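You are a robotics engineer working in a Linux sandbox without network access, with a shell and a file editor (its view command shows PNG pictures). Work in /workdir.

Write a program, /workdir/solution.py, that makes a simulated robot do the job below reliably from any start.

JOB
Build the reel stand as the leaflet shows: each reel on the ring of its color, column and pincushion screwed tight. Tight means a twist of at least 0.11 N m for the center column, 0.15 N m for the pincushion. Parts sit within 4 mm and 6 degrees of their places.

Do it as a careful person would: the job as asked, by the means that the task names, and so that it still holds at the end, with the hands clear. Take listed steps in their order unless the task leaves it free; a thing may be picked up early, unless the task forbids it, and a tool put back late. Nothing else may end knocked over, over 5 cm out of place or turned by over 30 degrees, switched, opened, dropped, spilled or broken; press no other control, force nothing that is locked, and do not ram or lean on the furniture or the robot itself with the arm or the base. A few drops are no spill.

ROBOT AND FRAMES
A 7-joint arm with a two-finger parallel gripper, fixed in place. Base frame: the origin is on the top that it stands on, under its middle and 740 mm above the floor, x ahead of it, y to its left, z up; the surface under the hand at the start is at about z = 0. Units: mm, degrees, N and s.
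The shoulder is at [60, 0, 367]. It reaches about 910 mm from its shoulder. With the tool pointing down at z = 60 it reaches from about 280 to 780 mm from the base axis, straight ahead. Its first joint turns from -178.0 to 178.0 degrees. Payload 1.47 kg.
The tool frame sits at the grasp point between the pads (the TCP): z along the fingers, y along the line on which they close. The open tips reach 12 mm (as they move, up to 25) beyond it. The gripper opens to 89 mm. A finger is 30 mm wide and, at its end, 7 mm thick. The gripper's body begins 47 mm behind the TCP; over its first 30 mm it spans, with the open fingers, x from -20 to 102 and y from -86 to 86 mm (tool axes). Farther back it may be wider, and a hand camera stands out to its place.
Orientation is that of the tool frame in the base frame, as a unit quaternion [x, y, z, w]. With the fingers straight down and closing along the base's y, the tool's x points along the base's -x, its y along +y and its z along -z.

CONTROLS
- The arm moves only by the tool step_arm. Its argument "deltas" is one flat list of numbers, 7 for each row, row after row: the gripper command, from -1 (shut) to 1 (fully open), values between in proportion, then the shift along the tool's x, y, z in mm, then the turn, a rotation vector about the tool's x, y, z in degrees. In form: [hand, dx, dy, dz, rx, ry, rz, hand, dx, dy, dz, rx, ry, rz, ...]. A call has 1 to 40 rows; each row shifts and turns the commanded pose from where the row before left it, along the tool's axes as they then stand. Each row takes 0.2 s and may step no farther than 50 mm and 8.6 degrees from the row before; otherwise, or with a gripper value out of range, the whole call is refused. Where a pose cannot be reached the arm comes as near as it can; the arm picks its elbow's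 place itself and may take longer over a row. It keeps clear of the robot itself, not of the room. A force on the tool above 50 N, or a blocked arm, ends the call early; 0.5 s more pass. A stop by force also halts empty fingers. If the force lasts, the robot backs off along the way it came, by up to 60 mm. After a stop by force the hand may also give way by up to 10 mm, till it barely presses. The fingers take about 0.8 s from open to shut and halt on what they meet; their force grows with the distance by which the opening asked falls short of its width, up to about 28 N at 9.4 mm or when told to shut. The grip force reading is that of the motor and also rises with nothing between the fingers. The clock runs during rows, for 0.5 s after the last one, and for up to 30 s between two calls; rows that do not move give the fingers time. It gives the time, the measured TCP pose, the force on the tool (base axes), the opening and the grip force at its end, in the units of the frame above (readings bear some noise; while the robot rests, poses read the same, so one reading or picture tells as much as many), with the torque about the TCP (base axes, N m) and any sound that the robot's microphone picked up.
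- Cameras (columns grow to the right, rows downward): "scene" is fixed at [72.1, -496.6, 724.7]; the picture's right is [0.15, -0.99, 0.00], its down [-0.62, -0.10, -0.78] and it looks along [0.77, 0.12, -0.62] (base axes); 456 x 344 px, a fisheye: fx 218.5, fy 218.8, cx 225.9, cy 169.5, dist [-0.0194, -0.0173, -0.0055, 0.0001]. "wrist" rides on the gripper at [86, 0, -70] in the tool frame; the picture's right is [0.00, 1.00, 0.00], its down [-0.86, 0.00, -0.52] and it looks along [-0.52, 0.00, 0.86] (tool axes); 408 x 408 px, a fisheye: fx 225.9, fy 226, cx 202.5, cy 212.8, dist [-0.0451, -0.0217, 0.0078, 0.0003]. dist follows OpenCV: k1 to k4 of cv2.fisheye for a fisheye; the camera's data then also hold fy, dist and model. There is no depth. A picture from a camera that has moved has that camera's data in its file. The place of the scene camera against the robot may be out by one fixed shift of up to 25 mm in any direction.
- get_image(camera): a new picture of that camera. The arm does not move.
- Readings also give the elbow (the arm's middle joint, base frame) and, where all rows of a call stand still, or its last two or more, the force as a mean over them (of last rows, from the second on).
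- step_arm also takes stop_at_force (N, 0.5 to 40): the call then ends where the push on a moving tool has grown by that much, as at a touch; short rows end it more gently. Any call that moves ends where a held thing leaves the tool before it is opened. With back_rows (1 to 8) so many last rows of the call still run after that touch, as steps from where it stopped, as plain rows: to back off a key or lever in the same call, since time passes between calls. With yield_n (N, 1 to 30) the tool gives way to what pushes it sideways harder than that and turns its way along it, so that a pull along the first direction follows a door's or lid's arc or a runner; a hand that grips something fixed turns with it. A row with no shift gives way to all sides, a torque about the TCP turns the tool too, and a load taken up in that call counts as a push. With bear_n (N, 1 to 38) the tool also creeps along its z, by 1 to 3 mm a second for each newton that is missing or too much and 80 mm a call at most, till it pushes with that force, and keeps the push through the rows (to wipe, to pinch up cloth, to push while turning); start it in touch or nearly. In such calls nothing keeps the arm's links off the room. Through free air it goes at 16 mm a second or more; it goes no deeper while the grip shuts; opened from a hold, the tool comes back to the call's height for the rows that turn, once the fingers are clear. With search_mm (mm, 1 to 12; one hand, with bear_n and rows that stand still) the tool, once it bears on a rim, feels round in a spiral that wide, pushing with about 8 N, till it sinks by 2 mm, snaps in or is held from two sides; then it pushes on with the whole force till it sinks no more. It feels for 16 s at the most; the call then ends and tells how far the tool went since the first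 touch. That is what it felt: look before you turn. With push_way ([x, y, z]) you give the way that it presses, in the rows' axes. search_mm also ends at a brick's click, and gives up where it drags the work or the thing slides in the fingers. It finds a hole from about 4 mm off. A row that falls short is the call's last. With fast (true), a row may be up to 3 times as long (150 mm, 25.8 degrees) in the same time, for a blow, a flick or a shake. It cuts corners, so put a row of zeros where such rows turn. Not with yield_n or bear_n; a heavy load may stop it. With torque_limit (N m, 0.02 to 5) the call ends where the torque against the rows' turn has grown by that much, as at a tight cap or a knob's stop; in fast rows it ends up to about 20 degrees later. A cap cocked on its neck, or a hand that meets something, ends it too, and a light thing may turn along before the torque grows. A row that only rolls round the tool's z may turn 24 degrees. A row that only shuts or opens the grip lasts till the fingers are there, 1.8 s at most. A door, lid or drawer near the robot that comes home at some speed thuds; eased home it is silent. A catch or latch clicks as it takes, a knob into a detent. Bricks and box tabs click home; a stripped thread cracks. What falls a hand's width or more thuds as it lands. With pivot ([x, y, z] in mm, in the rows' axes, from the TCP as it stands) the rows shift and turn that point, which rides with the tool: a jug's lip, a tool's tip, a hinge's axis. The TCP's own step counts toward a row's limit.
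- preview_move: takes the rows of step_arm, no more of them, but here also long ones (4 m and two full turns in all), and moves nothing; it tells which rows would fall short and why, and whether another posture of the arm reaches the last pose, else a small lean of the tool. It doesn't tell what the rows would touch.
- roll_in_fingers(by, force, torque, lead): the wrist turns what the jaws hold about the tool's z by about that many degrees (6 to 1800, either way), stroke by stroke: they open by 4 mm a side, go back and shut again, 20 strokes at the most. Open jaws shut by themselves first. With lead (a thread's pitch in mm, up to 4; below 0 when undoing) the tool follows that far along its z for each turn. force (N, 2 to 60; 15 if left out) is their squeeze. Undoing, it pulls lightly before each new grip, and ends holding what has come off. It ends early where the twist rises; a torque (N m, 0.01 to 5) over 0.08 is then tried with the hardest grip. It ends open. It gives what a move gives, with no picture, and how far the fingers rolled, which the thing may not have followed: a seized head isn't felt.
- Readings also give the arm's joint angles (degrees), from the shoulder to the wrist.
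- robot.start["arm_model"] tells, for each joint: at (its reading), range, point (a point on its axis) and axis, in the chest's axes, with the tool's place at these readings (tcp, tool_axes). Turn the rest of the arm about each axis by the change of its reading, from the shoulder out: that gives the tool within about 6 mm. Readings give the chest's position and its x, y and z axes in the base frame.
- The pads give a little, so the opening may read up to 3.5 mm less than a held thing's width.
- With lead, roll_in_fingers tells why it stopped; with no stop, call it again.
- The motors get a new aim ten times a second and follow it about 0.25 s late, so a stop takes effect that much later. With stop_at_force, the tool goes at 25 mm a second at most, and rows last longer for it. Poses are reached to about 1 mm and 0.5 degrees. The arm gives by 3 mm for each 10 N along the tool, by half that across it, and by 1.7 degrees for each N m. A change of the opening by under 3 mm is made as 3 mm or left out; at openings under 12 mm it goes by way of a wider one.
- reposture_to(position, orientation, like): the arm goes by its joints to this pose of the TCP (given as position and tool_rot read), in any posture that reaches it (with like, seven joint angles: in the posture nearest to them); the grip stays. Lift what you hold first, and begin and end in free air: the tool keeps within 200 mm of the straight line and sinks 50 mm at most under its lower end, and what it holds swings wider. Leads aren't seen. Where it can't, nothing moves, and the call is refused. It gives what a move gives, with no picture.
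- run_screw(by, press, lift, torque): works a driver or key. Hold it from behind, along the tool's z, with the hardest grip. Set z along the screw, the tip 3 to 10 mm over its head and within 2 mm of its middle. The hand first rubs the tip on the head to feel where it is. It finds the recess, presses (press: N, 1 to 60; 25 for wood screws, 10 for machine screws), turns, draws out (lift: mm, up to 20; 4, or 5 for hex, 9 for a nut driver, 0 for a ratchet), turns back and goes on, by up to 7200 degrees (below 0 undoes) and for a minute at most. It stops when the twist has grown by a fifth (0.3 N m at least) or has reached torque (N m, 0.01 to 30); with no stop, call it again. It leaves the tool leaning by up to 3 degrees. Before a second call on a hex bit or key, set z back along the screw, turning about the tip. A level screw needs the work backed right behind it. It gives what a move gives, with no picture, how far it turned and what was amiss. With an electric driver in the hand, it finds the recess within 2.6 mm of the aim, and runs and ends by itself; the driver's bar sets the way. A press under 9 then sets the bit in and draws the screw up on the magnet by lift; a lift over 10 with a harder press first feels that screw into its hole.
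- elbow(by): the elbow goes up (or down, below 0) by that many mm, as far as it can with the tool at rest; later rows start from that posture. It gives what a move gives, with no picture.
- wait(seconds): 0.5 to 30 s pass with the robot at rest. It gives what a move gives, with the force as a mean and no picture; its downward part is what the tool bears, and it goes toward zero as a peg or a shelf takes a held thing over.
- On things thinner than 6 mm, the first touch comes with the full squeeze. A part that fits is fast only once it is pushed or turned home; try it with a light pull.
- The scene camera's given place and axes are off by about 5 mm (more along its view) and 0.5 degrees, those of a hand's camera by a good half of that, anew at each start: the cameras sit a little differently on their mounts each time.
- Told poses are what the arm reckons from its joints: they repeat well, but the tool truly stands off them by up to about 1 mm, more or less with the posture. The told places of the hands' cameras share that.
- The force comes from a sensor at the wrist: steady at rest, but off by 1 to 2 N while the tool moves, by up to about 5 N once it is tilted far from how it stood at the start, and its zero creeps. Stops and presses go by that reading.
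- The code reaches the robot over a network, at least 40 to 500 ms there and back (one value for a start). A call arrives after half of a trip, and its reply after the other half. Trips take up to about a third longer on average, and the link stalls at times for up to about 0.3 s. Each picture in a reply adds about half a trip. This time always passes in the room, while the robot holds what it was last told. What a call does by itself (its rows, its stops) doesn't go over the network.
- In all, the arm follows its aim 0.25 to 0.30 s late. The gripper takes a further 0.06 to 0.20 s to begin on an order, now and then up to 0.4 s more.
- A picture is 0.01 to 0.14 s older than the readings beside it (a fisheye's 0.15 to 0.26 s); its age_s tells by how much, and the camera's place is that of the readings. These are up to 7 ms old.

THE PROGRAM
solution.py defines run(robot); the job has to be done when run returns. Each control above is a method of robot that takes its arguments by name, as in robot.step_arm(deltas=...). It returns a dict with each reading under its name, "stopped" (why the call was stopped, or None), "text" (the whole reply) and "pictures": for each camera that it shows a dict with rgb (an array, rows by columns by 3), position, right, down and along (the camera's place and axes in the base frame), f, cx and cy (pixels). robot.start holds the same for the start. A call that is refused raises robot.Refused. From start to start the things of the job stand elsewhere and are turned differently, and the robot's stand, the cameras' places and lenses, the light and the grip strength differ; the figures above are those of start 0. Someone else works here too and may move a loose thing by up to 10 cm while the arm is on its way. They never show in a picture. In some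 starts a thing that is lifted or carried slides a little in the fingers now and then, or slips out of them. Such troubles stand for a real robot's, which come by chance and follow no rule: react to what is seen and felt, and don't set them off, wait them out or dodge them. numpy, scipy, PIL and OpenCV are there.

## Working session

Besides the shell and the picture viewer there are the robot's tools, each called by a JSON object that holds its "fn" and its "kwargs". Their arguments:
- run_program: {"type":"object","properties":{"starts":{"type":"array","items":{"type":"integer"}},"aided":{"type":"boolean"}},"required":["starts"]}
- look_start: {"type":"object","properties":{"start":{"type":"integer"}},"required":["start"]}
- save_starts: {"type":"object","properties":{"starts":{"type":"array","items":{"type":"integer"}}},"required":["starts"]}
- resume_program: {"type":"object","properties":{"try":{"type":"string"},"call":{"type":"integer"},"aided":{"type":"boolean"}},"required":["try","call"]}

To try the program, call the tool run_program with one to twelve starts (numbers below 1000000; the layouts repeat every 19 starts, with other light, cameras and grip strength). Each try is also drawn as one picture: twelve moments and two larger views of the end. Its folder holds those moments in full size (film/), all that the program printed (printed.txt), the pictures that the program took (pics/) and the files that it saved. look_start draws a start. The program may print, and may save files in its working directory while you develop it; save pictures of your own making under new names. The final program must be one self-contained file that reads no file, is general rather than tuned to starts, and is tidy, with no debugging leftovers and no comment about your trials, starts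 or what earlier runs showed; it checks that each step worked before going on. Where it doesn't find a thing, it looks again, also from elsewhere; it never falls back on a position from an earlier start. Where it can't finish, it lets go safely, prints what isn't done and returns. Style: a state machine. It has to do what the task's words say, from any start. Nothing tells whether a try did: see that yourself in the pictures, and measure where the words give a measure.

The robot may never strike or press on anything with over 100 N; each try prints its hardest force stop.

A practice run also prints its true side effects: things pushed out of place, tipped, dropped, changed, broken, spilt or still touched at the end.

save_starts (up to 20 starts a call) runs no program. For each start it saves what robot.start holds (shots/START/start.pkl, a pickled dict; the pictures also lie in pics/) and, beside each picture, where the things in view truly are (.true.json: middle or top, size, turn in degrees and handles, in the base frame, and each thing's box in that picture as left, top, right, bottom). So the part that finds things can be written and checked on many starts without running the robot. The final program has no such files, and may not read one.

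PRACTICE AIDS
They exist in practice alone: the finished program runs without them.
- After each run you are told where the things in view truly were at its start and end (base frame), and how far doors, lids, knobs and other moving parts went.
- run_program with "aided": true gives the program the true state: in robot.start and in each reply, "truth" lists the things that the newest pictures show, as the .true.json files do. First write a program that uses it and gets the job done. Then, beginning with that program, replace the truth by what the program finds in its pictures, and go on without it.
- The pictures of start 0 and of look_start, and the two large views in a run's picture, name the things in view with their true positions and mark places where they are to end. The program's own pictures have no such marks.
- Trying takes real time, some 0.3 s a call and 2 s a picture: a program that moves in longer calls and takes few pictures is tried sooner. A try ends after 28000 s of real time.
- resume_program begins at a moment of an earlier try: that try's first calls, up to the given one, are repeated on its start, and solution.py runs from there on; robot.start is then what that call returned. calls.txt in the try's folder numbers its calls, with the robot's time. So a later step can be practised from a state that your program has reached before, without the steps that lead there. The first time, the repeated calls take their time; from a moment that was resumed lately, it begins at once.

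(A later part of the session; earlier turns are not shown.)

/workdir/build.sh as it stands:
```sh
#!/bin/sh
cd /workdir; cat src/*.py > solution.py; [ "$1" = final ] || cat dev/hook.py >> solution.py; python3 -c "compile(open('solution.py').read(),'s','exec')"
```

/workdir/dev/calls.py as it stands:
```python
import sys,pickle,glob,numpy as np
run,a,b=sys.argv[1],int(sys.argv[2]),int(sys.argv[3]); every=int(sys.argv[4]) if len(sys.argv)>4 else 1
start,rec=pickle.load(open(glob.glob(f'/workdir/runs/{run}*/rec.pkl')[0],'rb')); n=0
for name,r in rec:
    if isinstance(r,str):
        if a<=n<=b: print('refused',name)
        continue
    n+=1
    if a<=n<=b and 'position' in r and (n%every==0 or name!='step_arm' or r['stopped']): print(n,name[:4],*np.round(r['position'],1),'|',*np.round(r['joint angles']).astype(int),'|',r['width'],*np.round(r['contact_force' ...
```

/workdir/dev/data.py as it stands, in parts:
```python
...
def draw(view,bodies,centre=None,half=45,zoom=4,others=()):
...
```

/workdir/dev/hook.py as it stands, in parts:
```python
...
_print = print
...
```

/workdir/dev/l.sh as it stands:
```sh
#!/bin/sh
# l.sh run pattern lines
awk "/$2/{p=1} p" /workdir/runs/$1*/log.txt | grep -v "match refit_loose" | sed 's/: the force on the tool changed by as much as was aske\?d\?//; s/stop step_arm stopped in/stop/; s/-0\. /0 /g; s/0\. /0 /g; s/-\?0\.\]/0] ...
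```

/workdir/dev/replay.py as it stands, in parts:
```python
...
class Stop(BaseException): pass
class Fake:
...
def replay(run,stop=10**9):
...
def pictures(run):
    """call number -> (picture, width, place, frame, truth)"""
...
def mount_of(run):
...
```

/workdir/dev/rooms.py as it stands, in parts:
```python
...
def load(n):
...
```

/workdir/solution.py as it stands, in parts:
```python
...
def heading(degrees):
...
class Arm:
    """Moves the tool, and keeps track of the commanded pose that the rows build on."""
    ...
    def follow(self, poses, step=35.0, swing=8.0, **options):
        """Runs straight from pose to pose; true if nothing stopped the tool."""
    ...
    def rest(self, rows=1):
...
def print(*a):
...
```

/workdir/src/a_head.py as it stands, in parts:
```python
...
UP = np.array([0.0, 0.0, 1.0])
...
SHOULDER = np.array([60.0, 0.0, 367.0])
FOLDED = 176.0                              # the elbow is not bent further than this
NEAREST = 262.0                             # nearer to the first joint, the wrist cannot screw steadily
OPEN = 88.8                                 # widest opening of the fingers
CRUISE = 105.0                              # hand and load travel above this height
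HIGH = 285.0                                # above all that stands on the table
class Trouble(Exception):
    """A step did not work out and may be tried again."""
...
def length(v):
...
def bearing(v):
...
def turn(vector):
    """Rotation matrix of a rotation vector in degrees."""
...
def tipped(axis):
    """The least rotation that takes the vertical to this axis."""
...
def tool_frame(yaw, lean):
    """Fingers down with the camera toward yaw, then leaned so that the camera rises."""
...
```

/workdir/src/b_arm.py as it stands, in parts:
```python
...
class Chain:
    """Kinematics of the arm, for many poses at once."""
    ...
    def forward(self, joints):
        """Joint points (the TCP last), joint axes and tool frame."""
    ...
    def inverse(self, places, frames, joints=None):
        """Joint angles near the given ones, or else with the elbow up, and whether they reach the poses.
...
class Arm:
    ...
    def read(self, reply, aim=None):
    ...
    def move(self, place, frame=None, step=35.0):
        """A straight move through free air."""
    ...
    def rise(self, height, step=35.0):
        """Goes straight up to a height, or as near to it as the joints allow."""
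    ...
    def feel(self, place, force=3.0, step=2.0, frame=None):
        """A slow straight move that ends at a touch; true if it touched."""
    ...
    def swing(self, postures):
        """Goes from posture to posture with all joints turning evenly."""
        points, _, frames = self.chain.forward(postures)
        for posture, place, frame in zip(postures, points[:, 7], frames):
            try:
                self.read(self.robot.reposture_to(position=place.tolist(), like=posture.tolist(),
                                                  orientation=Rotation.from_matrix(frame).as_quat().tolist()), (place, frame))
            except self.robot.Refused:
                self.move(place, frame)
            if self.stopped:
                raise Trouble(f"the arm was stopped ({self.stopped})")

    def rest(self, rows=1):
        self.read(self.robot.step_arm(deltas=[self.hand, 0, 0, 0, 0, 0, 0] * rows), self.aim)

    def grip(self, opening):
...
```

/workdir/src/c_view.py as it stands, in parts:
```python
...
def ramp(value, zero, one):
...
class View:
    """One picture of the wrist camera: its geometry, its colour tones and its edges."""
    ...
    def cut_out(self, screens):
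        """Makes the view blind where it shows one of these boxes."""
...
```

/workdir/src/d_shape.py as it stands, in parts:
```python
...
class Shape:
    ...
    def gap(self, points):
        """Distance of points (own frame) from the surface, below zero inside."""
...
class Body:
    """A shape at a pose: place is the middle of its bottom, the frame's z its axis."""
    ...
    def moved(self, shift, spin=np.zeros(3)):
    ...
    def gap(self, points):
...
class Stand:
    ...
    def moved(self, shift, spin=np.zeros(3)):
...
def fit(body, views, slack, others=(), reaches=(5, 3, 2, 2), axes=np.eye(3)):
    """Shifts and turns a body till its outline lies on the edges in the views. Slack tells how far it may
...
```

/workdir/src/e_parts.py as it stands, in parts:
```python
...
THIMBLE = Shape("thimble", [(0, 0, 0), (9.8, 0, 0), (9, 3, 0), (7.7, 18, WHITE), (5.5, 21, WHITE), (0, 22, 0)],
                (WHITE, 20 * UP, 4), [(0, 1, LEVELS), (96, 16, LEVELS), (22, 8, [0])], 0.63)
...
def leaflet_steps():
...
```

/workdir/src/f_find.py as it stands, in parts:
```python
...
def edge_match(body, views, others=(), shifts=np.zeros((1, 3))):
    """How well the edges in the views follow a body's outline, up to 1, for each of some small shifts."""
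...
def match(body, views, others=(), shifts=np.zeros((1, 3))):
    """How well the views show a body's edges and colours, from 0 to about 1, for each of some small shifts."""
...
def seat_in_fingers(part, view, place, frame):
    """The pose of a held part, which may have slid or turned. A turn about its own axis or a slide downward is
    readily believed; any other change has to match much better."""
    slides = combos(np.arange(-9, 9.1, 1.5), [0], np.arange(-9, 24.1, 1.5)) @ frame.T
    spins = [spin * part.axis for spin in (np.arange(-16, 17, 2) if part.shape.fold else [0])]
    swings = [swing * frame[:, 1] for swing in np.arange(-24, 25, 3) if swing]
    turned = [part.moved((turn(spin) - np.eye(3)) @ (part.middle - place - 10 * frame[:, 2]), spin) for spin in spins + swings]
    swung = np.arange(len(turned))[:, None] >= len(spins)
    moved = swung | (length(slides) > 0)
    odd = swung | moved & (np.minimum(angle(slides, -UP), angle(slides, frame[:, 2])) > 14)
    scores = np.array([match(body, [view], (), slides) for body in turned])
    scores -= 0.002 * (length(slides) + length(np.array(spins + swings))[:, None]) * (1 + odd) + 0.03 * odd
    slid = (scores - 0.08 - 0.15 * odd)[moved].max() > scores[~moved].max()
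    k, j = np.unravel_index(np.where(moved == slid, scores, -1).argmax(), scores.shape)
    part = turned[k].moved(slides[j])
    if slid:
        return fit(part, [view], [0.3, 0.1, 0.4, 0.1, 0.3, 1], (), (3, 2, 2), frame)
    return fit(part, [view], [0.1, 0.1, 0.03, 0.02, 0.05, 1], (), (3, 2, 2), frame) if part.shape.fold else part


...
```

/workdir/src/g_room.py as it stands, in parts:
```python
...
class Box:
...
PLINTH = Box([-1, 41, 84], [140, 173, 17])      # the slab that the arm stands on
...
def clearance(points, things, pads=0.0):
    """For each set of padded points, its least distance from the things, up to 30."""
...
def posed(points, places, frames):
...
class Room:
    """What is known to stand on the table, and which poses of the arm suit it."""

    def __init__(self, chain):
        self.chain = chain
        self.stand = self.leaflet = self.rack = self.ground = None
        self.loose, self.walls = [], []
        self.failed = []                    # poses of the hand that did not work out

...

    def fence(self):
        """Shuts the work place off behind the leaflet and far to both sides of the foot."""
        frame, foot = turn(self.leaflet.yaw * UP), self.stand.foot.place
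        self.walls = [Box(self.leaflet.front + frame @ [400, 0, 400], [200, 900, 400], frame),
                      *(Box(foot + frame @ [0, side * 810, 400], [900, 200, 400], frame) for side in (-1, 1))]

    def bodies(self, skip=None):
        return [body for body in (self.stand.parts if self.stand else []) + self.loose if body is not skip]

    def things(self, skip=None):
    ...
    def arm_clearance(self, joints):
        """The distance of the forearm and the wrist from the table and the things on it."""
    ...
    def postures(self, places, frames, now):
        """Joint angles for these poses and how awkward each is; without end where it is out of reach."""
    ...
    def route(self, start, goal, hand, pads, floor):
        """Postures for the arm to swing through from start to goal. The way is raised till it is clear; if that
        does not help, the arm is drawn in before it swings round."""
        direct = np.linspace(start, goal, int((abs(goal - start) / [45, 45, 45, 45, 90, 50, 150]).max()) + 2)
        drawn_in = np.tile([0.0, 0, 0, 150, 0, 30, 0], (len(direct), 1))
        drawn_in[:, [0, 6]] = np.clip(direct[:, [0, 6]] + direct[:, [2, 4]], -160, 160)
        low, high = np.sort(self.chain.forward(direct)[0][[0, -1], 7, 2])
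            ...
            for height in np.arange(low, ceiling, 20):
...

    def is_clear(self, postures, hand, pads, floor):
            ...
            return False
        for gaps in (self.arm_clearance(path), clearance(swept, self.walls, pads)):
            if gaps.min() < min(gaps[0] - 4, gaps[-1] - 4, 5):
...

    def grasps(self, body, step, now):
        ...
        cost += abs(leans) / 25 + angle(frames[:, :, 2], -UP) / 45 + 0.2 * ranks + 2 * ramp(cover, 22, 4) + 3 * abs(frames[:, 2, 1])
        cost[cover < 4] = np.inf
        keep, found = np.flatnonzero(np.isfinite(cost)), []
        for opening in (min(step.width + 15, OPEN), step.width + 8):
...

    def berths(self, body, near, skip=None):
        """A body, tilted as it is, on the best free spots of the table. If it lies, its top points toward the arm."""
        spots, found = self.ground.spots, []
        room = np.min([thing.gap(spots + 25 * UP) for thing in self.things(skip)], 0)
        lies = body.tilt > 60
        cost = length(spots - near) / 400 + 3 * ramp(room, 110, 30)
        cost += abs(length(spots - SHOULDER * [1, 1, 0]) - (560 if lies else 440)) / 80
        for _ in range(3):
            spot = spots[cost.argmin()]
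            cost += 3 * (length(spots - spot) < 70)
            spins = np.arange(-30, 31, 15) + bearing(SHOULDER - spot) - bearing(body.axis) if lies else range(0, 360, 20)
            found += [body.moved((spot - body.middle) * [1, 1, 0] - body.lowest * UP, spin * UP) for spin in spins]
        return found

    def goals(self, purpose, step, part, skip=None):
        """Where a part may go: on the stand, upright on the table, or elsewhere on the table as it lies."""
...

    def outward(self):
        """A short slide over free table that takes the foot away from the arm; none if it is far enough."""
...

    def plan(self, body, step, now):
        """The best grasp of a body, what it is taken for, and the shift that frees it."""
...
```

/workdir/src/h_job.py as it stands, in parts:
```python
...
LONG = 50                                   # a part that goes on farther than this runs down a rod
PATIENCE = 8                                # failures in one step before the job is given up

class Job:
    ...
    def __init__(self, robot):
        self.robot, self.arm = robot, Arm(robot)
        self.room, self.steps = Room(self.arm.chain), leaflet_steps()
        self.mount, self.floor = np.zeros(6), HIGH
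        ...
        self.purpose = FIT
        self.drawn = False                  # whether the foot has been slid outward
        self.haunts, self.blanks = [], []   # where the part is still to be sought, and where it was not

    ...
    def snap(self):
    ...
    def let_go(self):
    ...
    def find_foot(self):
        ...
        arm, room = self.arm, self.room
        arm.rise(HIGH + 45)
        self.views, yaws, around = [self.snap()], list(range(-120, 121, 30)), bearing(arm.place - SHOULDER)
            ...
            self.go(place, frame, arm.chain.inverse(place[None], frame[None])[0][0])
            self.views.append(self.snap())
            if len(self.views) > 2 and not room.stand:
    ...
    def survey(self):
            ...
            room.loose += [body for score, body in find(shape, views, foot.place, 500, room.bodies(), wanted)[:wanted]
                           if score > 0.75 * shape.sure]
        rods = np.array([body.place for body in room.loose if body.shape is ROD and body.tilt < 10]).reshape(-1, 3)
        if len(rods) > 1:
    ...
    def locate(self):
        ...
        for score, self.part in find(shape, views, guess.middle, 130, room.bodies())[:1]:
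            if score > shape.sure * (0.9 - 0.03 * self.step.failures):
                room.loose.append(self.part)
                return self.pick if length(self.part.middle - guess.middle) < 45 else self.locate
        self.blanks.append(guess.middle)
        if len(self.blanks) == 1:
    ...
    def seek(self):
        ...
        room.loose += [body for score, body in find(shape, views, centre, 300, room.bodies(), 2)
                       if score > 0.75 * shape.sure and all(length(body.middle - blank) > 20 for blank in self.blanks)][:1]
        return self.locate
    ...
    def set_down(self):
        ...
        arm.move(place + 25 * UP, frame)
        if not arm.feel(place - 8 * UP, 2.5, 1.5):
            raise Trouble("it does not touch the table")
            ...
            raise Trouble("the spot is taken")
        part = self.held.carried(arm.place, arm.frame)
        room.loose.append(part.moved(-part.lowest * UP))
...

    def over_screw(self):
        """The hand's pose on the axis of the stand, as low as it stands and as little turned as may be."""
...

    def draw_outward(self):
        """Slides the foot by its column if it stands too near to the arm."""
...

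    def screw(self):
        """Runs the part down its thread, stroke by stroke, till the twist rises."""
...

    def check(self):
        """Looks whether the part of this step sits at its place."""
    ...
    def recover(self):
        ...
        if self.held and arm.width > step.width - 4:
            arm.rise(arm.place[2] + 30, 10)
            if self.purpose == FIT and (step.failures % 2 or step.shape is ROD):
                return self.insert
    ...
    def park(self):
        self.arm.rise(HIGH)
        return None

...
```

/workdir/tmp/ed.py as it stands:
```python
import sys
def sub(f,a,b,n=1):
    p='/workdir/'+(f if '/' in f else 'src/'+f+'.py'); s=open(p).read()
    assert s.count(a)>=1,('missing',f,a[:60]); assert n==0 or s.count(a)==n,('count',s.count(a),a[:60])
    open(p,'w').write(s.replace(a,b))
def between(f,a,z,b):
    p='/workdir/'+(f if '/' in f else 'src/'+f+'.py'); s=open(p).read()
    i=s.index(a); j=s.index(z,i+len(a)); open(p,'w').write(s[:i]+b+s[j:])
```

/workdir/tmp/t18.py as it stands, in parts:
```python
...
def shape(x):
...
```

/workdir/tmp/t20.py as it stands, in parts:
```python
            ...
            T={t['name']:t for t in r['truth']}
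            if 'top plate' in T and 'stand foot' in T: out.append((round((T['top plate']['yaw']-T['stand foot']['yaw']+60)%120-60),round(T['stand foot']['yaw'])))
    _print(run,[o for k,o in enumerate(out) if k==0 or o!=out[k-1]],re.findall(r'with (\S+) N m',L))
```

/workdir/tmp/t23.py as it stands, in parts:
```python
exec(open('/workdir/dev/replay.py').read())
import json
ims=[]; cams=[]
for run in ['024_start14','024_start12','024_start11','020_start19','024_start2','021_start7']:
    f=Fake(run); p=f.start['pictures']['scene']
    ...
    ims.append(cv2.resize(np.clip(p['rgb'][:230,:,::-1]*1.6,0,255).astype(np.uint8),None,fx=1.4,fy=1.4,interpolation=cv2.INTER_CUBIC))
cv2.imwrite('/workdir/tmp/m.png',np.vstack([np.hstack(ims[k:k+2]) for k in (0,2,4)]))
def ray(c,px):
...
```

```bash
cd /workdir; export OMP_NUM_THREADS=1 OPENBLAS_NUM_THREADS=1; cat > tmp/t24.py <<'E'
exec(open('/workdir/dev/replay.py').read())
rows=[]
for run,a,b in [('024_start14',539,561),('024_start11',16,57),('024_start2',400,700)]:
    P=pictures(run); m=mount_of(run); ims=[]; sc=[]
    for n in sorted(P):
        if a<=n<=b and len(ims)<6:
            p,w,_,_,tr=P[n]; T=[t for t in tr if t['name']=='thimble']
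            if T and length(np.array(p['position'])-T[0]['centre'])<(420 if '11' in run else 330) and T[0]['centre'][2]<21:
                v=View(p,w,m).cut_out([PLINTH]); B=Body(THIMBLE,T[0]['centre']-11*UP); B=fit(B,[v],[.3,.3,.01,.003,.003,.01])
                im=draw(v,[B],half=25,zoom=4); ims.append(im); sc.append('%.2f/%.2f'%(edge_match(B,[v])[0],(match(B,[v])[0]-.75*edge_match(B,[v])[0])/.45))
    _print(run,sc); rows.append(np.hstack(ims+[ims[0]*0]*(6-len(ims))))
cv2.imwrite('/workdir/tmp/m.png',np.vstack(rows))
E
python3 tmp/t24.py; grep -B3 -m1 "no clear way" runs/024_start14/log.txt | cut -c1-150; python3 dev/calls.py 024_start14 715 744 5
```

```text
024_start14 ['0.41/0.15', '0.38/0.94', '0.42/0.18', '0.46/0.33', '0.36/0.76', '0.40/0.73']
024_start11 ['0.11/0.00', '0.25/0.00', '0.28/0.50', '0.22/0.24', '0.37/0.67', '0.29/0.87']
024_start2 ['0.33/0.50', '0.00/0.00', '0.42/0.45', '0.32/0.68', '0.43/0.89', '0.29/0.53']
[689 1116s] seek thimble
   find thimble [(0.63, [178, -5, 19], 0), (0.47, [-102, -173, 14], 22), (0.36, [-117, -172, 11], 0)]
[699 1129s] locate thimble
## thimble: no clear way for the arm
715 step -229.5 -127.3 131.1 | -165 16 -3 134 21 62 17 | 88.8 1 1 0 
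719 repo -229.0 -126.8 131.2 | -165 16 -3 134 21 62 17 | 88.8 0 1 0 
720 step -229.3 -126.9 131.5 | -165 16 -3 134 21 62 17 | 88.8 0 1 0 
722 repo -109.4 -160.5 158.5 | -136 -27 3 174 -6 35 112 | 88.8 0 0 0 
725 repo -99.5 -168.7 157.9 | -132 -27 -1 174 -1 35 -2 | 88.8 0 0 0 
726 repo -89.3 -178.0 158.0 | -133 -27 1 174 8 35 -120 | 88.8 0 0 0 
729 repo -119.1 -159.9 162.5 | -145 -21 -7 168 24 42 -131 | 88.8 0 0 0 
730 step -118.8 -160.0 162.4 | -145 -21 -7 168 24 42 -131 | 88.8 0 0 0 
732 repo -157.3 -152.2 184.7 | -149 -20 -5 163 15 46 -45 | 88.8 0 0 0 
733 repo -195.2 -139.4 209.8 | -153 -20 -2 157 6 49 41 | 88.8 0 1 0 
736 repo -234.7 -221.5 184.0 | -144 8 -2 130 6 61 10 | 88.8 0 0 0 
739 repo -109.6 -189.5 142.0 | -136 9 2 142 3 64 3 | 88.8 0 0 0 
740 step -110.2 -189.0 142.0 | -136 9 2 142 3 64 3 | 88.8 0 0 0 
```

View /workdir/tmp/m.png

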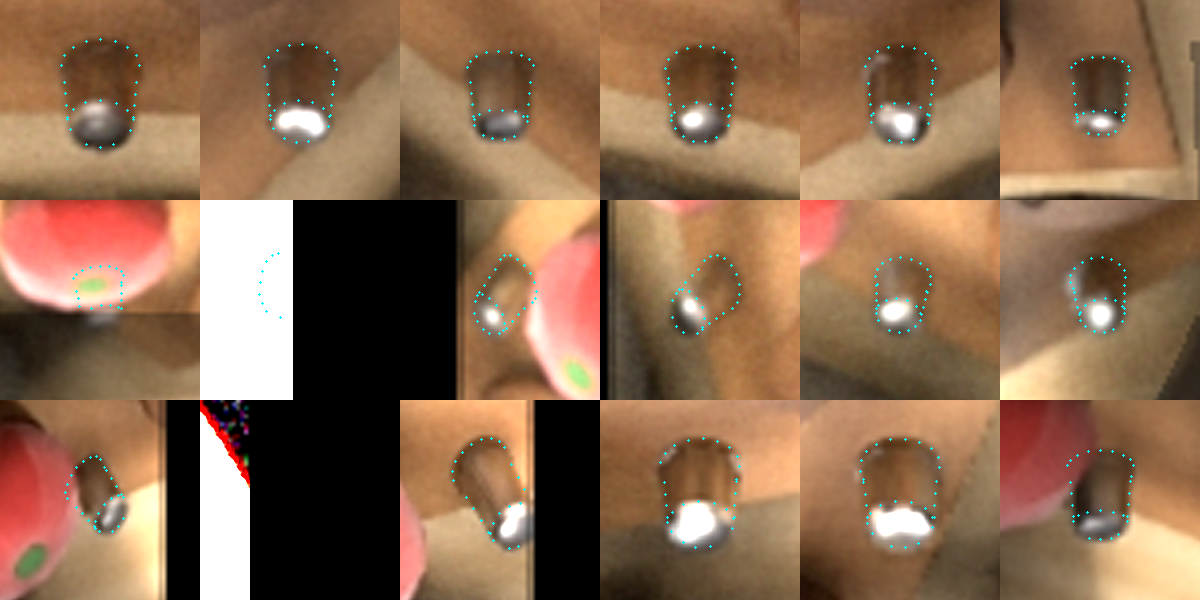

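```bash
cd /workdir; export OMP_NUM_THREADS=1 OPENBLAS_NUM_THREADS=1; cat > tmp/t25.py <<'E'
exec(open('/workdir/dev/replay.py').read())
_r=Room.route
def route(s,*a):
    try: return _r(s,*a)
    except Trouble:
        pickle.dump((s,a),open('/workdir/tmp/route.pkl','wb')); raise Stop('route')
Room.route=route
replay(sys.argv[1])
E
python3 tmp/t25.py 024_start14; cat > tmp/t26.py <<'E'
exec(open('/workdir/dev/replay.py').read())
s,(start,goal,hand,pads,floor)=pickle.load(open('/workdir/tmp/route.pkl','rb'))
_print(start,goal,s.chain.forward(np.array([start,goal]))[0][:,7])
k=[0]
def is_clear(self,postures,hand,pads,floor):
    path = np.linspace(postures[:-1], postures[1:], 12, axis=1).reshape(-1, 7)
    links, _, frames = self.chain.forward(path); swept = posed(hand, links[:, 7], frames); k[0]+=1
    if k[0]%4==0:
        a=self.arm_clearance(path); G=[(round(float(clearance(swept,[t],pads).min())),int(clearance(swept,[t],pads).argmin()),getattr(getattr(t,'shape',0),'name',i)) for i,t in enumerate(self.things())]
        _print(len(path),round(swept[12:-12,:,2].min()),round(a.min()),a.argmin(),[g for g in G if g[0]<15])
    return False
Room.is_clear=is_clear
try: s.route(start,goal,hand,pads,floor)
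except Trouble: pass
E
python3 tmp/t26.py
```

```text
stopped at route
[ 52.7  27.9   3.4 115.8  10.5  35.9  87. ] [-106.3  -20.5    2.4  172.1   -0.8   48.4   -3.5] [[ 339.3  448.2  126.7]
 [  14.9 -158.6  137.6]]
72 168 30 0 [(-13, 26, 1), (3, 50, 3)]
72 248 30 0 [(3, 50, 3)]
96 113 -56 68 [(3, 42, 1), (-107, 69, 3)]
96 190 -56 68 [(-107, 69, 3)]
96 269 -56 68 [(-107, 69, 3)]
96 349 -56 68 [(-107, 69, 3)]
96 429 -56 68 [(-107, 69, 3)]
```

```bash
cd /workdir; export OMP_NUM_THREADS=1 OPENBLAS_NUM_THREADS=1; dev/l.sh 024_start13 "insert rod for the blue" 14; dev/l.sh 024_start2 "screw centre" 14;  dev/l.sh 024_start2 "insert top" 12; dev/l.sh 024_start2 "insert pinc" 24 | grep -v -E "inhand|match"; python3 tmp/t20.py 024
```

```text
[284 524s] insert rod for the blue reel
 inhand [0 0 0] [0 0 0] m 0.52 T[-0.3 0.4 -0.5] tilt 0/0
 stand [ 0.2 -0.8] 0.10 m 0.94 True T[ 0.6 -0.8 -0.4] tilt 0/0
 inhand [0 0 0] [0 0 0] m 0.47 T[-0.4 -0.1 -1.2] tilt 0/0
 stand [-0.1 0.5] 0.10 m 0.93 True T[ 0.5 -0.3 -0.4] tilt 0/0
 stop row 16 [ 345.2 -259.7 88.1] [0.2 0.3 0.5] [0.02, 0.1, 0.0] 6.00
 lower: mouth [0 0] above -1.04
 letgo [ 345.2 -259.4 9. ] [-43. 15. 0 146. 0 18. 1.]
[300 549s] check rod for the blue reel
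 stand [-0.1 0.2] -0.20 m 0.93 True T[ 0.4 -0.1 -0.4] tilt 0/0
 match check rod 0.40
 match check rod 0.63
## rod for the blue reel: in place, 2.2 mm and 3.9 degrees off
 rods [ 0.3 0 ] T[ 0.6 -0.4 -0.5] tilt 0/0 [ 0 -0.3] T[ 0 0.1 -0.5] tilt 0/0 [-5.1 0.2] T[ 0.6 -0.3 -0.6] tilt 3/4
[178 269s] screw centre column
 fingers rolled: 120.0
 stop row 3 [290.6 -36.5 81.4] [-1.3 1.1 2.2] [0.07, 0.15, -0.01] 25.50
 fingers rolled: 900.0
 stop roll_in_fingers the twist at the wrist rose to the torque asked for [287.5 -32.3 78.3] [-0.3 -0.1 -0.1] [0.01, -0.04, -0.01] 38.50
 fingers rolled: 40.0
[194 368s] tighten centre column
 letgo [-17. 0 8. 175. 1. 5. 38.]
[205 380s] check centre column
 stand [-3.2 4.6] -2.40 m 1.06 True T[ 0.4 0.1 -0.4] tilt 0/0
 match check centre column 0.80
## centre column: in place, 1.3 mm and 0.1 degrees off, tightened with 0.27 N m
[214 389s] begin_step rod for the green reel
[214 389s] locate rod for the green reel
[662 1037s] insert top plate
 inhand [ 0.1 0 0 ] [0 0 0.1] m 0.88 T[ 0.2 0.1 -0.3] tilt 0/0
 stand [ 0.3 -0.1] -0.50 m 0.87 True T[ 0.7 0.3 -0.4] tilt 0/0
 inhand [ 0 0 0] [0 0 0] m 0.88 T[ 0.6 -0.2 -0.4] tilt 0/0
 stand [ 0.3 -0.3] -0.00 m 0.83 True T[ 1. 0 -0.4] tilt 0/0
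 stop row 23 [288.1 -32.1 119.2] [ 0 0 -0.3] [0.02, -0.01, 0.0] 32.30
 lower: mouth [0 0] above 0.29
 letgo [288.3 -32.2 86.3] [-16. -17. 11. 177. 10 20 87.]
[676 1059s] check top plate
 stand [-0.3 0.1] 0.70 m 0.80 True T[ 0.7 0.1 -0.4] tilt 0/0
 match check top plate 0.64
 match check top plate 0.84
[748 1163s] insert pincushion
 stand [0.4 0.2] -0.40 m 0.89 True T[ 1. 0 -0.4] tilt 0/0
 stand [ 0.1 -0.1] -0.00 m 0.85 True T[ 1. -0.1 -0.4] tilt 0/0
 stop row 10 [287.2 -32.1 141.6] [-0.7 0.6 -0.1] [0.03, 0.0, -0.02] 54.80
 lower: mouth [0 0] above 1.80
[759 1177s] screw pincushion
 fingers rolled: 120.0
 fingers rolled: 900.0
 fingers rolled: 900.0
 stop roll_in_fingers the twist at the wrist rose to the torque asked for [286.8 -32.1 136.9] [-0.1 0 -0.3] [0.02, -0.02, -0.02] 68.40
 fingers rolled: 327.0
[775 1366s] tighten pincushion
 letgo [-11. -23. 4. 177. 3. 26. 22.]
[790 1383s] check pincushion
 stand [-0.3 0.5] 0.70 m 0.80 True T[ 0.8 0.4 -0.4] tilt 0/0
## pincushion: in place, 1.1 mm and 0.2 degrees off, tightened with 0.43 N m
[798 1391s] begin_step 
[798 1391s] review 
 stand [-0.4 -0.1] -0.10 m 0.83 True T[ 0.4 0.3 -0.4] tilt 0/0
024_start13 [(0, 180)] ['0.30', '0.42']
024_start2 [(-1, -137), (-5, -137)] ['0.27', '0.43']
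```

```bash
cd /workdir; export OMP_NUM_THREADS=1 OPENBLAS_NUM_THREADS=1; sed -i "s/,round(T\['stand foot'\]\['yaw'\])))/,round(T['stand foot']['yaw']),T.get('center column',{}).get('yaw')))/" tmp/t20.py; python3 tmp/t20.py 020_start19 020_start6 020_start8 021_start5 021_start7 021_start9 024; python3 - <<'E'
exec(open('/workdir/dev/replay.py').read())
for run,a,b in (('024_start2',759,790),('024_start2',178,205)):
    n=0; o=[]
    for name,r in Fake(run).rec:
        if isinstance(r,str): continue
        n+=1
        if a<n<=b and 'wrist_torque' in r: o.append(f"{n}:{r['wrist_torque'][2]:.2f}/{length(r['contact_force'][:2]):.0f}")
    _print(*o)
E
sed -n 180,186p runs/024_start2/calls.txt | cut -c1-150
```

```text
020_start19 [(-1, -90, 35.0)] ['0.34', '0.58']
020_start6 [(0, -180, -115.0)] ['0.24', '0.48']
020_start8 [(0, 180, -92.0), (0, 180, -93.0)] ['0.23', '0.58']
021_start5 [(0, -135, -88.0)] ['0.31', '0.64']
021_start7 [(5, -135, -137.0), (5, -135, None), (5, -135, -137.0), (5, -135, None), (5, -135, -137.0)] ['0.27', '0.52']
021_start9 [(-4, 180, -167.0), (-9, 180, -172.0)] ['0.23', '0.47']
024_start13 [(0, 180, 156.0)] ['0.30', '0.42']
024_start2 [(-1, -137, 82.0), (-5, -137, 78.0)] ['0.27', '0.43']
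760:-0.02/0 761:-0.02/0 762:-0.02/0 763:-0.01/0 764:-0.01/0 765:-0.01/0 766:-0.01/0 767:-0.01/0 768:-0.02/0 769:-0.02/0 770:-0.02/0 771:-0.02/0 772:-0.02/0 773:-0.02/0 774:-0.02/0 775:-0.02/0 776:0.06/5 777:0.05/5 778:0.16/5 779:0.16/2 780:0.16/5 781:0.18/5 782:0.16/6 783:0.17/6 784:0.18/6 785:0.48/6 786:-0.03/0 787:-0.03/0 788:-0.03/0 789:-0.03/0 790:-0.03/0
179:-0.01/0 180:-0.03/2 181:-0.02/3 182:-0.01/2 183:0.01/2 184:-0.01/0 185:-0.02/0 186:-0.02/0 187:-0.01/0 188:-0.01/0 189:-0.01/0 190:-0.01/0 191:-0.01/0 192:-0.01/0 193:-0.01/0 194:-0.02/0 195:-0.02/2 196:-0.09/2 197:-0.11/4 198:0.06/3 199:0.06/3 200:0.18/2 201:-0.02/0 202:-0.02/0 203:-0.02/0 204:-0.01/0 205:-0.02/0
180 278.4 s step_arm
181 279.6 s step_arm
182 280.8 s step_arm
183 281.8 s step_arm
184 282.9 s step_arm
185 284.1 s step_arm
186 285.0 s step_arm
```

```bash
cd /workdir; export OMP_NUM_THREADS=1 OPENBLAS_NUM_THREADS=1; cat > tmp/t27.py <<'E'
exec(open('/workdir/dev/replay.py').read())
import re
for d in sys.argv[1:]:
  for f in sorted(glob.glob(f'/workdir/runs/{d}*/log.txt')):
    run=f.split('/')[-2]; L=open(f).read(); rec=[r for _,r in Fake(run).rec if not isinstance(r,str)]
    for m in re.finditer(r'\[(\d+) \d+s\] tighten (\w+)[^\[]*(?:\[[^\]s]*\][^\[]*)*\[(\d+) \d+s\]',L):
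        _print(run,m.group(2)[:4],*[f"{r['wrist_torque'][2]*100:.0f}" for r in rec[int(m.group(1))-1:int(m.group(3))-2] if 'wrist_torque' in r])
E
python3 tmp/t27.py 021_start5 021_start7 021_start9 020_start19 024_start1
```

```text
021_start5 cent 0 8 5 5 6 16 20 10 36 1 0 0
021_start5 pinc 0 1 1 19 16 19 65 1 1 1
021_start7 cent 1 1 2 1 19 20 20 28 1 1 1
021_start7 pinc -1 -2 -2 18 18 50 -2 -2 -2
021_start9 cent -1 -3 -3 18 20 -1 -1 -1
021_start9 pinc -6 -2 -3 10 13 14 15 44 -5 -5 -5
020_start19 cent 1 -1 -1 20 19 33 1 0 1
020_start19 pinc 1 -2 -2 20 21 21 56 1 1 1
024_start10 cent 0 -1 -1 20 19 19 31 0 0 0
024_start12 cent -1 0 -1 16 18 18 18 16 18 24 0 -1 -1
024_start13 cent 1 1 1 16 17 19 20 20 21 20 21 31 1 1 1
024_start13 pinc -1 -1 -1 17 18 18 18 19 17 28 41 -1 -1 -1
024_start14 cent 0 1 0 17 17 17 19 20 20 30 -1 -1 -1
```

```bash
cd /workdir; cat src/*.py > solution.py; cat >> solution.py <<'E'

def run(robot):
    arm = Arm(robot); arm.hand = -1; arm.rest(); p0 = arm.place; out = []
    for k in range(1, 9):
        arm.follow([(p0 + 5 * k * heading(-15), arm.aim[1])], 2, stop_at_force=25)
        out.append(f"{(arm.place - p0).round(1)} {arm.force.round(0)} {arm.joints[3]:.0f} {bool(arm.stopped)}")
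    print(*out, sep='; ')
E
```

```text
(no output)
```

{"fn": "resume_program", "kwargs": {"try": "024_start2", "call": 181, "aided": true}}

```text
start 2: the program ran to its end; ended at 293 s after 9 calls; force stops 0; side effects: rs column is still touched; picture: runs/025_start2/film.png
truly, at the start (base frame, mm): brass rod middle [523.0, 127.0, 52.0], turned 45.0 degrees; cotton reel middle [513.0, 246.0, 23.0], turned 37.0 degrees; brass rod middle [488.0, 92.0, 52.0], turned 45.0 degrees; cotton reel middle [317.0, 103.0, 23.0], turned 135.0 degrees; brass rod middle [453.0, 57.0, 52.0], turned 45.0 degrees; cotton reel middle [572.0, 203.0, 23.0], turned 173.0 degrees; top plate middle [105.0, -245.0, 26.0], turned -132.0 degrees; thimble middle [86.0, -159.0, 19.0], turned 48.0 degrees; center column middle [241.0, -294.0, 13.0], turned 126.0 degrees; pincushion middle [150.0, -129.0, 31.0], turned 48.0 degrees; reel board middle [460.0, 120.0, 16.0], turned -135.0 degrees; small neck band middle [635.0, 69.0, 2.0], its own corners [[554.0, 37.0, 1.0], [600.0, -10.0, 1.0], [603.0, -11.0, 2.0], [555.0, 35.0, 3.0]], 56% lying open; stand foot middle [290.0, -35.0, 21.0], turned -135.0 degrees; grey cardigan middle [639.0, 363.0, 28.0], its own corners (two of the hem, then the upper outer ends) [[697.0, 410.0, 3.0], [633.0, 258.0, 3.0], [600.0, 326.0, 5.0], [600.0, 405.0, 2.0]], the middle of its top edge [699.0, 342.0, 2.0], 16% lying open
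truly, at the end (base frame, mm): brass rod middle [523.0, 127.0, 52.0], turned 45.0 degrees; cotton reel middle [513.0, 246.0, 23.0], turned 37.0 degrees; brass rod middle [488.0, 92.0, 52.0], turned 45.0 degrees; cotton reel middle [317.0, 103.0, 23.0], turned 135.0 degrees; brass rod middle [453.0, 57.0, 52.0], turned 45.0 degrees; cotton reel middle [572.0, 203.0, 23.0], turned 173.0 degrees; top plate middle [105.0, -245.0, 26.0], turned -132.0 degrees; thimble middle [86.0, -159.0, 19.0], turned 48.0 degrees; center column middle [330.0, -46.0, 76.0], turned -37.0 degrees; pincushion middle [150.0, -129.0, 31.0], turned 48.0 degrees; stand foot middle [326.0, -42.0, 21.0], turned -137.0 degrees; reel board middle [460.0, 120.0, 16.0], turned -135.0 degrees; top parts board middle [136.0, -211.0, 9.0], turned -132.0 degrees; small neck band middle [635.0, 69.0, 2.0], its own corners [[554.0, 37.0, 1.0], [600.0, -10.0, 1.0], [603.0, -11.0, 2.0], [555.0, 35.0, 3.0]], 56% lying open; stand leaflet middle [307.0, -398.0, 133.0], turned -131.0 degrees
[ 0.2 -0.1 -0.1] [-8. -2.  4.] 176 False; [ 7.3 -1.  -1. ] [ 4. -2. -1.] 174 True; [ 7.8 -1.4 -0.8] [-4.  2. -0.] 174 False; [18.2 -5.4 -0.1] [-8.  1.  0.] 172 False; [24.9 -7.   0. ] [-6.  2.  0.] 170 False; [25.4 -7.3 -0.1] [-10.   3.   2.] 170 False; [33.5 -9.2  0. ] [-11.   4.   3.] 168 False; [ 40.5 -11.1   0. ] [-8.  2.  1.] 167 False
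```

```bash
cd /workdir; export OMP_NUM_THREADS=1 OPENBLAS_NUM_THREADS=1; python3 - <<'E'
exec(open('/workdir/dev/replay.py').read())
o=[]
for d in sorted(glob.glob('/workdir/runs/02[014]_*/rec.pkl')):
    run=d.split('/')[-2]; f=Fake(run); ch=Chain(f.start['arm_model']); c=np.array(f.start['pictures']['scene']['position'])
    J=np.array([r['joint angles'] for _,r in f.rec if not isinstance(r,str) and 'joint angles' in r]); J=np.linspace(J[:-1],J[1:],5).reshape(-1,7)
    P=ch.forward(J)[0]; L=np.linspace(P[:,:-1],P[:,1:],8); o.append((run[4:],round(length(L-c).min())))
_print(o)
E
cd tmp; cat > e4.py <<'E'
from ed import *
# no deliberate sliding of the foot
between('g_room','    def outward(self)','    def plan(self','')
between('h_job','    def draw_outward(self)','    def screw(self)','')
sub('h_job','''        self.drawn = False                  # whether the foot has been slid outward
''','')
between('a_head','NEAREST =','OPEN = 88.8','')
between('h_job','    def over_screw(self)','    def check(self)','''    def centre_on_screw(self, back=0):
        """Opens the fingers and sets the hand on the axis of the stand, rolled back by some degrees."""
        arm = self.arm
        arm.grip(self.step.width + 9)
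        frame = tipped(-arm.frame[:, 2]).T @ arm.frame @ turn(-back * UP)
        arm.follow([(self.room.stand.foot.place + arm.place[2] * UP, frame)])

    def screw(self):
        """Runs the part down its thread, a few strokes at a time, till the twist rises."""
        arm, step = self.arm, self.step
        self.held, turns = None, (step.rest - step.home) / step.lead + 2
        for by in [120] + [360] * int(turns + 0.5):
            arm.read(self.robot.roll_in_fingers(by=by, force=20, torque=0.13, lead=step.lead))
            stopped = arm.stopped
            self.centre_on_screw()
            if stopped and by > 120:
                break
        return self.tighten

    def tighten(self):
        """Twists with the hardest grip till the part comes to a firm stop, and reads the twist at the wrist."""
        arm, step = self.arm, self.step
        for _ in range(3):
            self.centre_on_screw(back=70 * (arm.joints[6] > 100))
            slack, twists = arm.twist, []
            arm.grip(0)
            for _ in range(20):
                arm.follow([(arm.aim[0], arm.aim[1] @ turn(1.5 * UP))])
                twists.append(slack - arm.twist)
                if arm.stopped or twists[-1] > step.tight + FIRM:
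                    break
            step.twist = max(twists)
            if step.twist > step.tight + FIRM:
                break
        self.let_go()
        return self.check

''')
sub('h_job','PATIENCE = 8 ','FIRM = 0.16                                 # twist beyond tight that marks the end of a thread\nPATIENCE = 8 ')
# shelf, walls, drawn-in route
between('g_room','    def fence(self)','    def bodies','''    def fence(self):
        """Shuts the work place off: behind the leaflet, under the shelf over it, and far to both sides of the foot."""
        frame, foot = turn(self.leaflet.yaw * UP), self.stand.foot.place
        self.walls = [Box(self.leaflet.front + frame @ [400, 0, 400], [200, 900, 400], frame),
                      Box(foot + frame @ [280, 0, 700], [200, 900, 100], frame),
                      *(Box(foot + frame @ [0, side * 810, 400], [900, 200, 400], frame) for side in (-1, 1))]

''')
sub('g_room','np.tile([0.0, 0, 0, 150, 0, 30, 0], (len(direct), 1))','np.tile([0.0, -35, 0, 162, 0, 53, 0], (len(direct), 1))')
sub('g_room','clearance(swept, self.walls, pads)):','clearance(swept, self.walls, pads) + 20):')
between('g_room','    def berths(self','    def goals','''    def berths(self, body, near, skip=None):
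        """A body, tilted as it is, on the best free spots of the table between the arm's base and the wall."""
        spots, found, inward = self.ground.spots, [], heading(self.leaflet.yaw)
        room = np.min([thing.gap(spots + 25 * UP) for thing in self.things(skip)], 0)
        cost = length(spots - near) / 400 + 3 * ramp(room, 110, 30) + 1.5 * ramp((spots - self.leaflet.front) @ inward, -60, 20)
        cost += abs(length(spots - SHOULDER * [1, 1, 0]) - (560 if body.tilt > 60 else 440)) / 80
        cost += 20 * ramp((spots - SHOULDER) @ inward, -20, -40)
        for _ in range(4):
            spot = spots[cost.argmin()]
            cost += 3 * (length(spots - spot) < 70)
            found += [body.moved((spot - body.middle) * [1, 1, 0] - body.lowest * UP, spin * UP)
                      for spin in np.arange(0, 360, 20) + bearing(SHOULDER - spot) - bearing(body.axis)]
        return found

''')
sub('g_room','''        cost[cover < 4] = np.inf
''','''        cost += 0.06 * length((places - body.middle)[:, :2]) * (abs(body.axis[2]) < 0.5)
        cost[cover < 4] = np.inf
''')
# set down
between('h_job','        if not arm.feel(place - 8 * UP, 2.5, 1.5):','        part = self.held.carried','''        if not arm.feel(place - 25 * UP, 2.5, 1.5) or arm.place[2] > place[2] + 12 + 3 * step.failures:
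            room.ground.spots = room.ground.spots[length(room.ground.spots - goal.middle * [1, 1, 0]) > 70]
            raise Trouble("the spot is no bare table")
''')
# in-hand search range
sub('f_find','np.arange(-9, 24.1, 1.5)) @ frame.T','np.arange(-15, 24.1, 1.5)) @ frame.T')
sub('f_find','for swing in np.arange(-24, 25, 3) if swing]','for swing in 60 * np.linspace(-1, 1, 24) * abs(np.linspace(-1, 1, 24)) ** 0.3]')
# weak parts
sub('h_job','''                           if score > 0.75 * shape.sure]
        rods''','''                           if score > 0.65 * shape.sure]
        rods''')
sub('h_job','''            if score > shape.sure * (0.9 - 0.03 * self.step.failures):
                room.loose.append(self.part)
                return self.pick if length(self.part.middle - guess.middle) < 45 else self.locate
''','''            moved = length(self.part.middle - guess.middle)
            if score > shape.sure * (0.9 - 0.03 * self.step.failures - 0.25 * ramp(moved, 8, 4)):
                room.loose.append(self.part)
                return self.pick if moved < 45 else self.locate
''')
sub('h_job','if score > 0.75 * shape.sure and all(','if score > 0.65 * shape.sure and all(')
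# first move and blocked swings
between('h_job','        arm.rise(HIGH + 45)','            self.views.append(self.snap())','''        around = bearing(arm.place - SHOULDER)
        yaws = [yaw for yaw in around % 30 + np.arange(-150, 121, 30) if abs(yaw) < 125]
        room.stand, room.leaflet, room.walls, self.floor = None, None, [], HIGH
        arm.rise(HIGH - 40)
        self.views = [self.snap()]
        while yaws:
            yaw = min(yaws, key=lambda a: abs(a - around) + 0.2 * abs(a))
            yaws.remove(yaw)
            place, frame = SHOULDER * [1, 1, 0] + 330 * heading(yaw) + 335 * UP, tool_frame(yaw, 22)
            posture = arm.chain.inverse(place[None], frame[None])[0][0]
            arm.swing(np.linspace(arm.joints, posture, int(abs(posture - arm.joints).max() / 50) + 2)[1:])
''')
sub('b_arm','''        """Goes from posture to posture with all joints turning evenly."""
''','''        """Goes from posture to posture with all joints turning evenly. After a stop it goes back one leg."""
''')
between('b_arm','        points, _, frames = self.chain.forward(postures)','    def rest(','''        for posture in postures:
            before = self.joints
            self.take(posture)
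            if reason := self.stopped:
                self.take(before)
                raise Trouble(f"the arm was stopped ({reason})")

    def take(self, posture):
        points, _, frames = self.chain.forward(posture[None])
        place, frame = points[0, 7], frames[0]
        try:
            self.read(self.robot.reposture_to(position=place.tolist(), like=posture.tolist(),
                                              orientation=Rotation.from_matrix(frame).as_quat().tolist()), (place, frame))
        except self.robot.Refused:
            self.move(place, frame)

''')
sub('h_job','''            arm.rise(arm.place[2] + 30, 10)
''','''            arm.rise(min(arm.place[2] + 30, 200), 10)
''')
sub('h_job','''        self.arm.rise(HIGH)
''','''        self.arm.rise(HIGH - 40)
''')
E
python3 e4.py; cd ..; ./build.sh; python3 tmp/t19.py | tail -12; grep -h -B1 REFUSED runs/024*/log.txt | grep -v -E "REFUSED|^--" | cut -c1-30 | sed 's/\[[^]]*\]//' | sort | uniq -c
```

```text
[('start1', 379), ('start19', 177), ('start2', 156), ('start3', 213), ('start5', 196), ('start6', 509), ('start7', 145), ('start8', 229), ('start10', 184), ('start11', 187), ('start2', 156), ('start5', 197), ('start7', 115), ('start9', 483), ('start10', 218), ('start11', 328), ('start12', 138), ('start13', 450), ('start14', 128), ('start2', 223)]
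021_start10 1200 top plate off [5.4 0.2 8.6] d [ 3.2  0.1 10.7] tilt 6/1 m 0.17 0.77
021_start5 825 pincushio off [ 2.1 -0.2  0.5] d [0. 0. 0.] tilt 0/0 m 0.80 0.80
021_start7 869 pincushio off [ 2.7 -0.1 -0.6] d [0. 0. 0.] tilt 0/0 m 0.79 0.79
021_start7 874 pincushio off [ 2.4 -0.1  0.1] d [0. 0. 0.] tilt 0/0 m 0.79 0.79
column 55 [1.92, 1.13] [24.3  2.1]
rod 60 [0.9, 0.9] [2.2 2.2]
n reel 38 [0.74, 0.74] [1.4 1.4]
d reel 20 [0.8, 0.8] [2. 2.]
e reel 22 [0.75, 0.75] [1.5 1.5]
himble 18 [0.86, 0.86] [1.5 1.5]
 plate 55 [2.81, 0.87] [10.4  3.5]
ushion 23 [1.61, 1.56] [2.8 2.8]
      1    find foot [(0.93, [229, 235
      1    find foot [(0.96, [378, -27
      1    find foot [(0.98, [362, 36,
      1    find foot [(1.06, [380, -28
      1    find foot [(1.07, [278, -28
      1    find foot [(1.09, [288, -36
      3  find_foot centre column
      1  measure_foot centre c
      1  seek thimble
```

```bash
cd /workdir/tmp; export OMP_NUM_THREADS=1 OPENBLAS_NUM_THREADS=1; cat > e5.py <<'E'
from ed import *
sub('f_find','''    swings = [swing * frame[:, 1] for swing in 60 * np.linspace(-1, 1, 24) * abs(np.linspace(-1, 1, 24)) ** 0.3]
''','''    swings = [side * swing * frame[:, 1] for swing in (*range(3, 24, 3), *range(24, 61, 6)) for side in (-1, 1)]
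''')
sub('g_room','''    def __init__(self, chain):
        self.chain = chain
''','''    def __init__(self, chain, scene_camera):
        self.chain, self.camera = chain, Box(scene_camera, [30, 30, 30])
''')
sub('g_room','self.walls = [Box(self.leaflet.front','self.walls = [self.camera, Box(self.leaflet.front')
sub('h_job','self.room, self.steps = Room(self.arm.chain), leaflet_steps()','self.room, self.steps = Room(self.arm.chain, robot.start["pictures"]["scene"]["position"]), leaflet_steps()')
E
python3 e5.py; cd ..; ./build.sh
```

```text
(no output)
```

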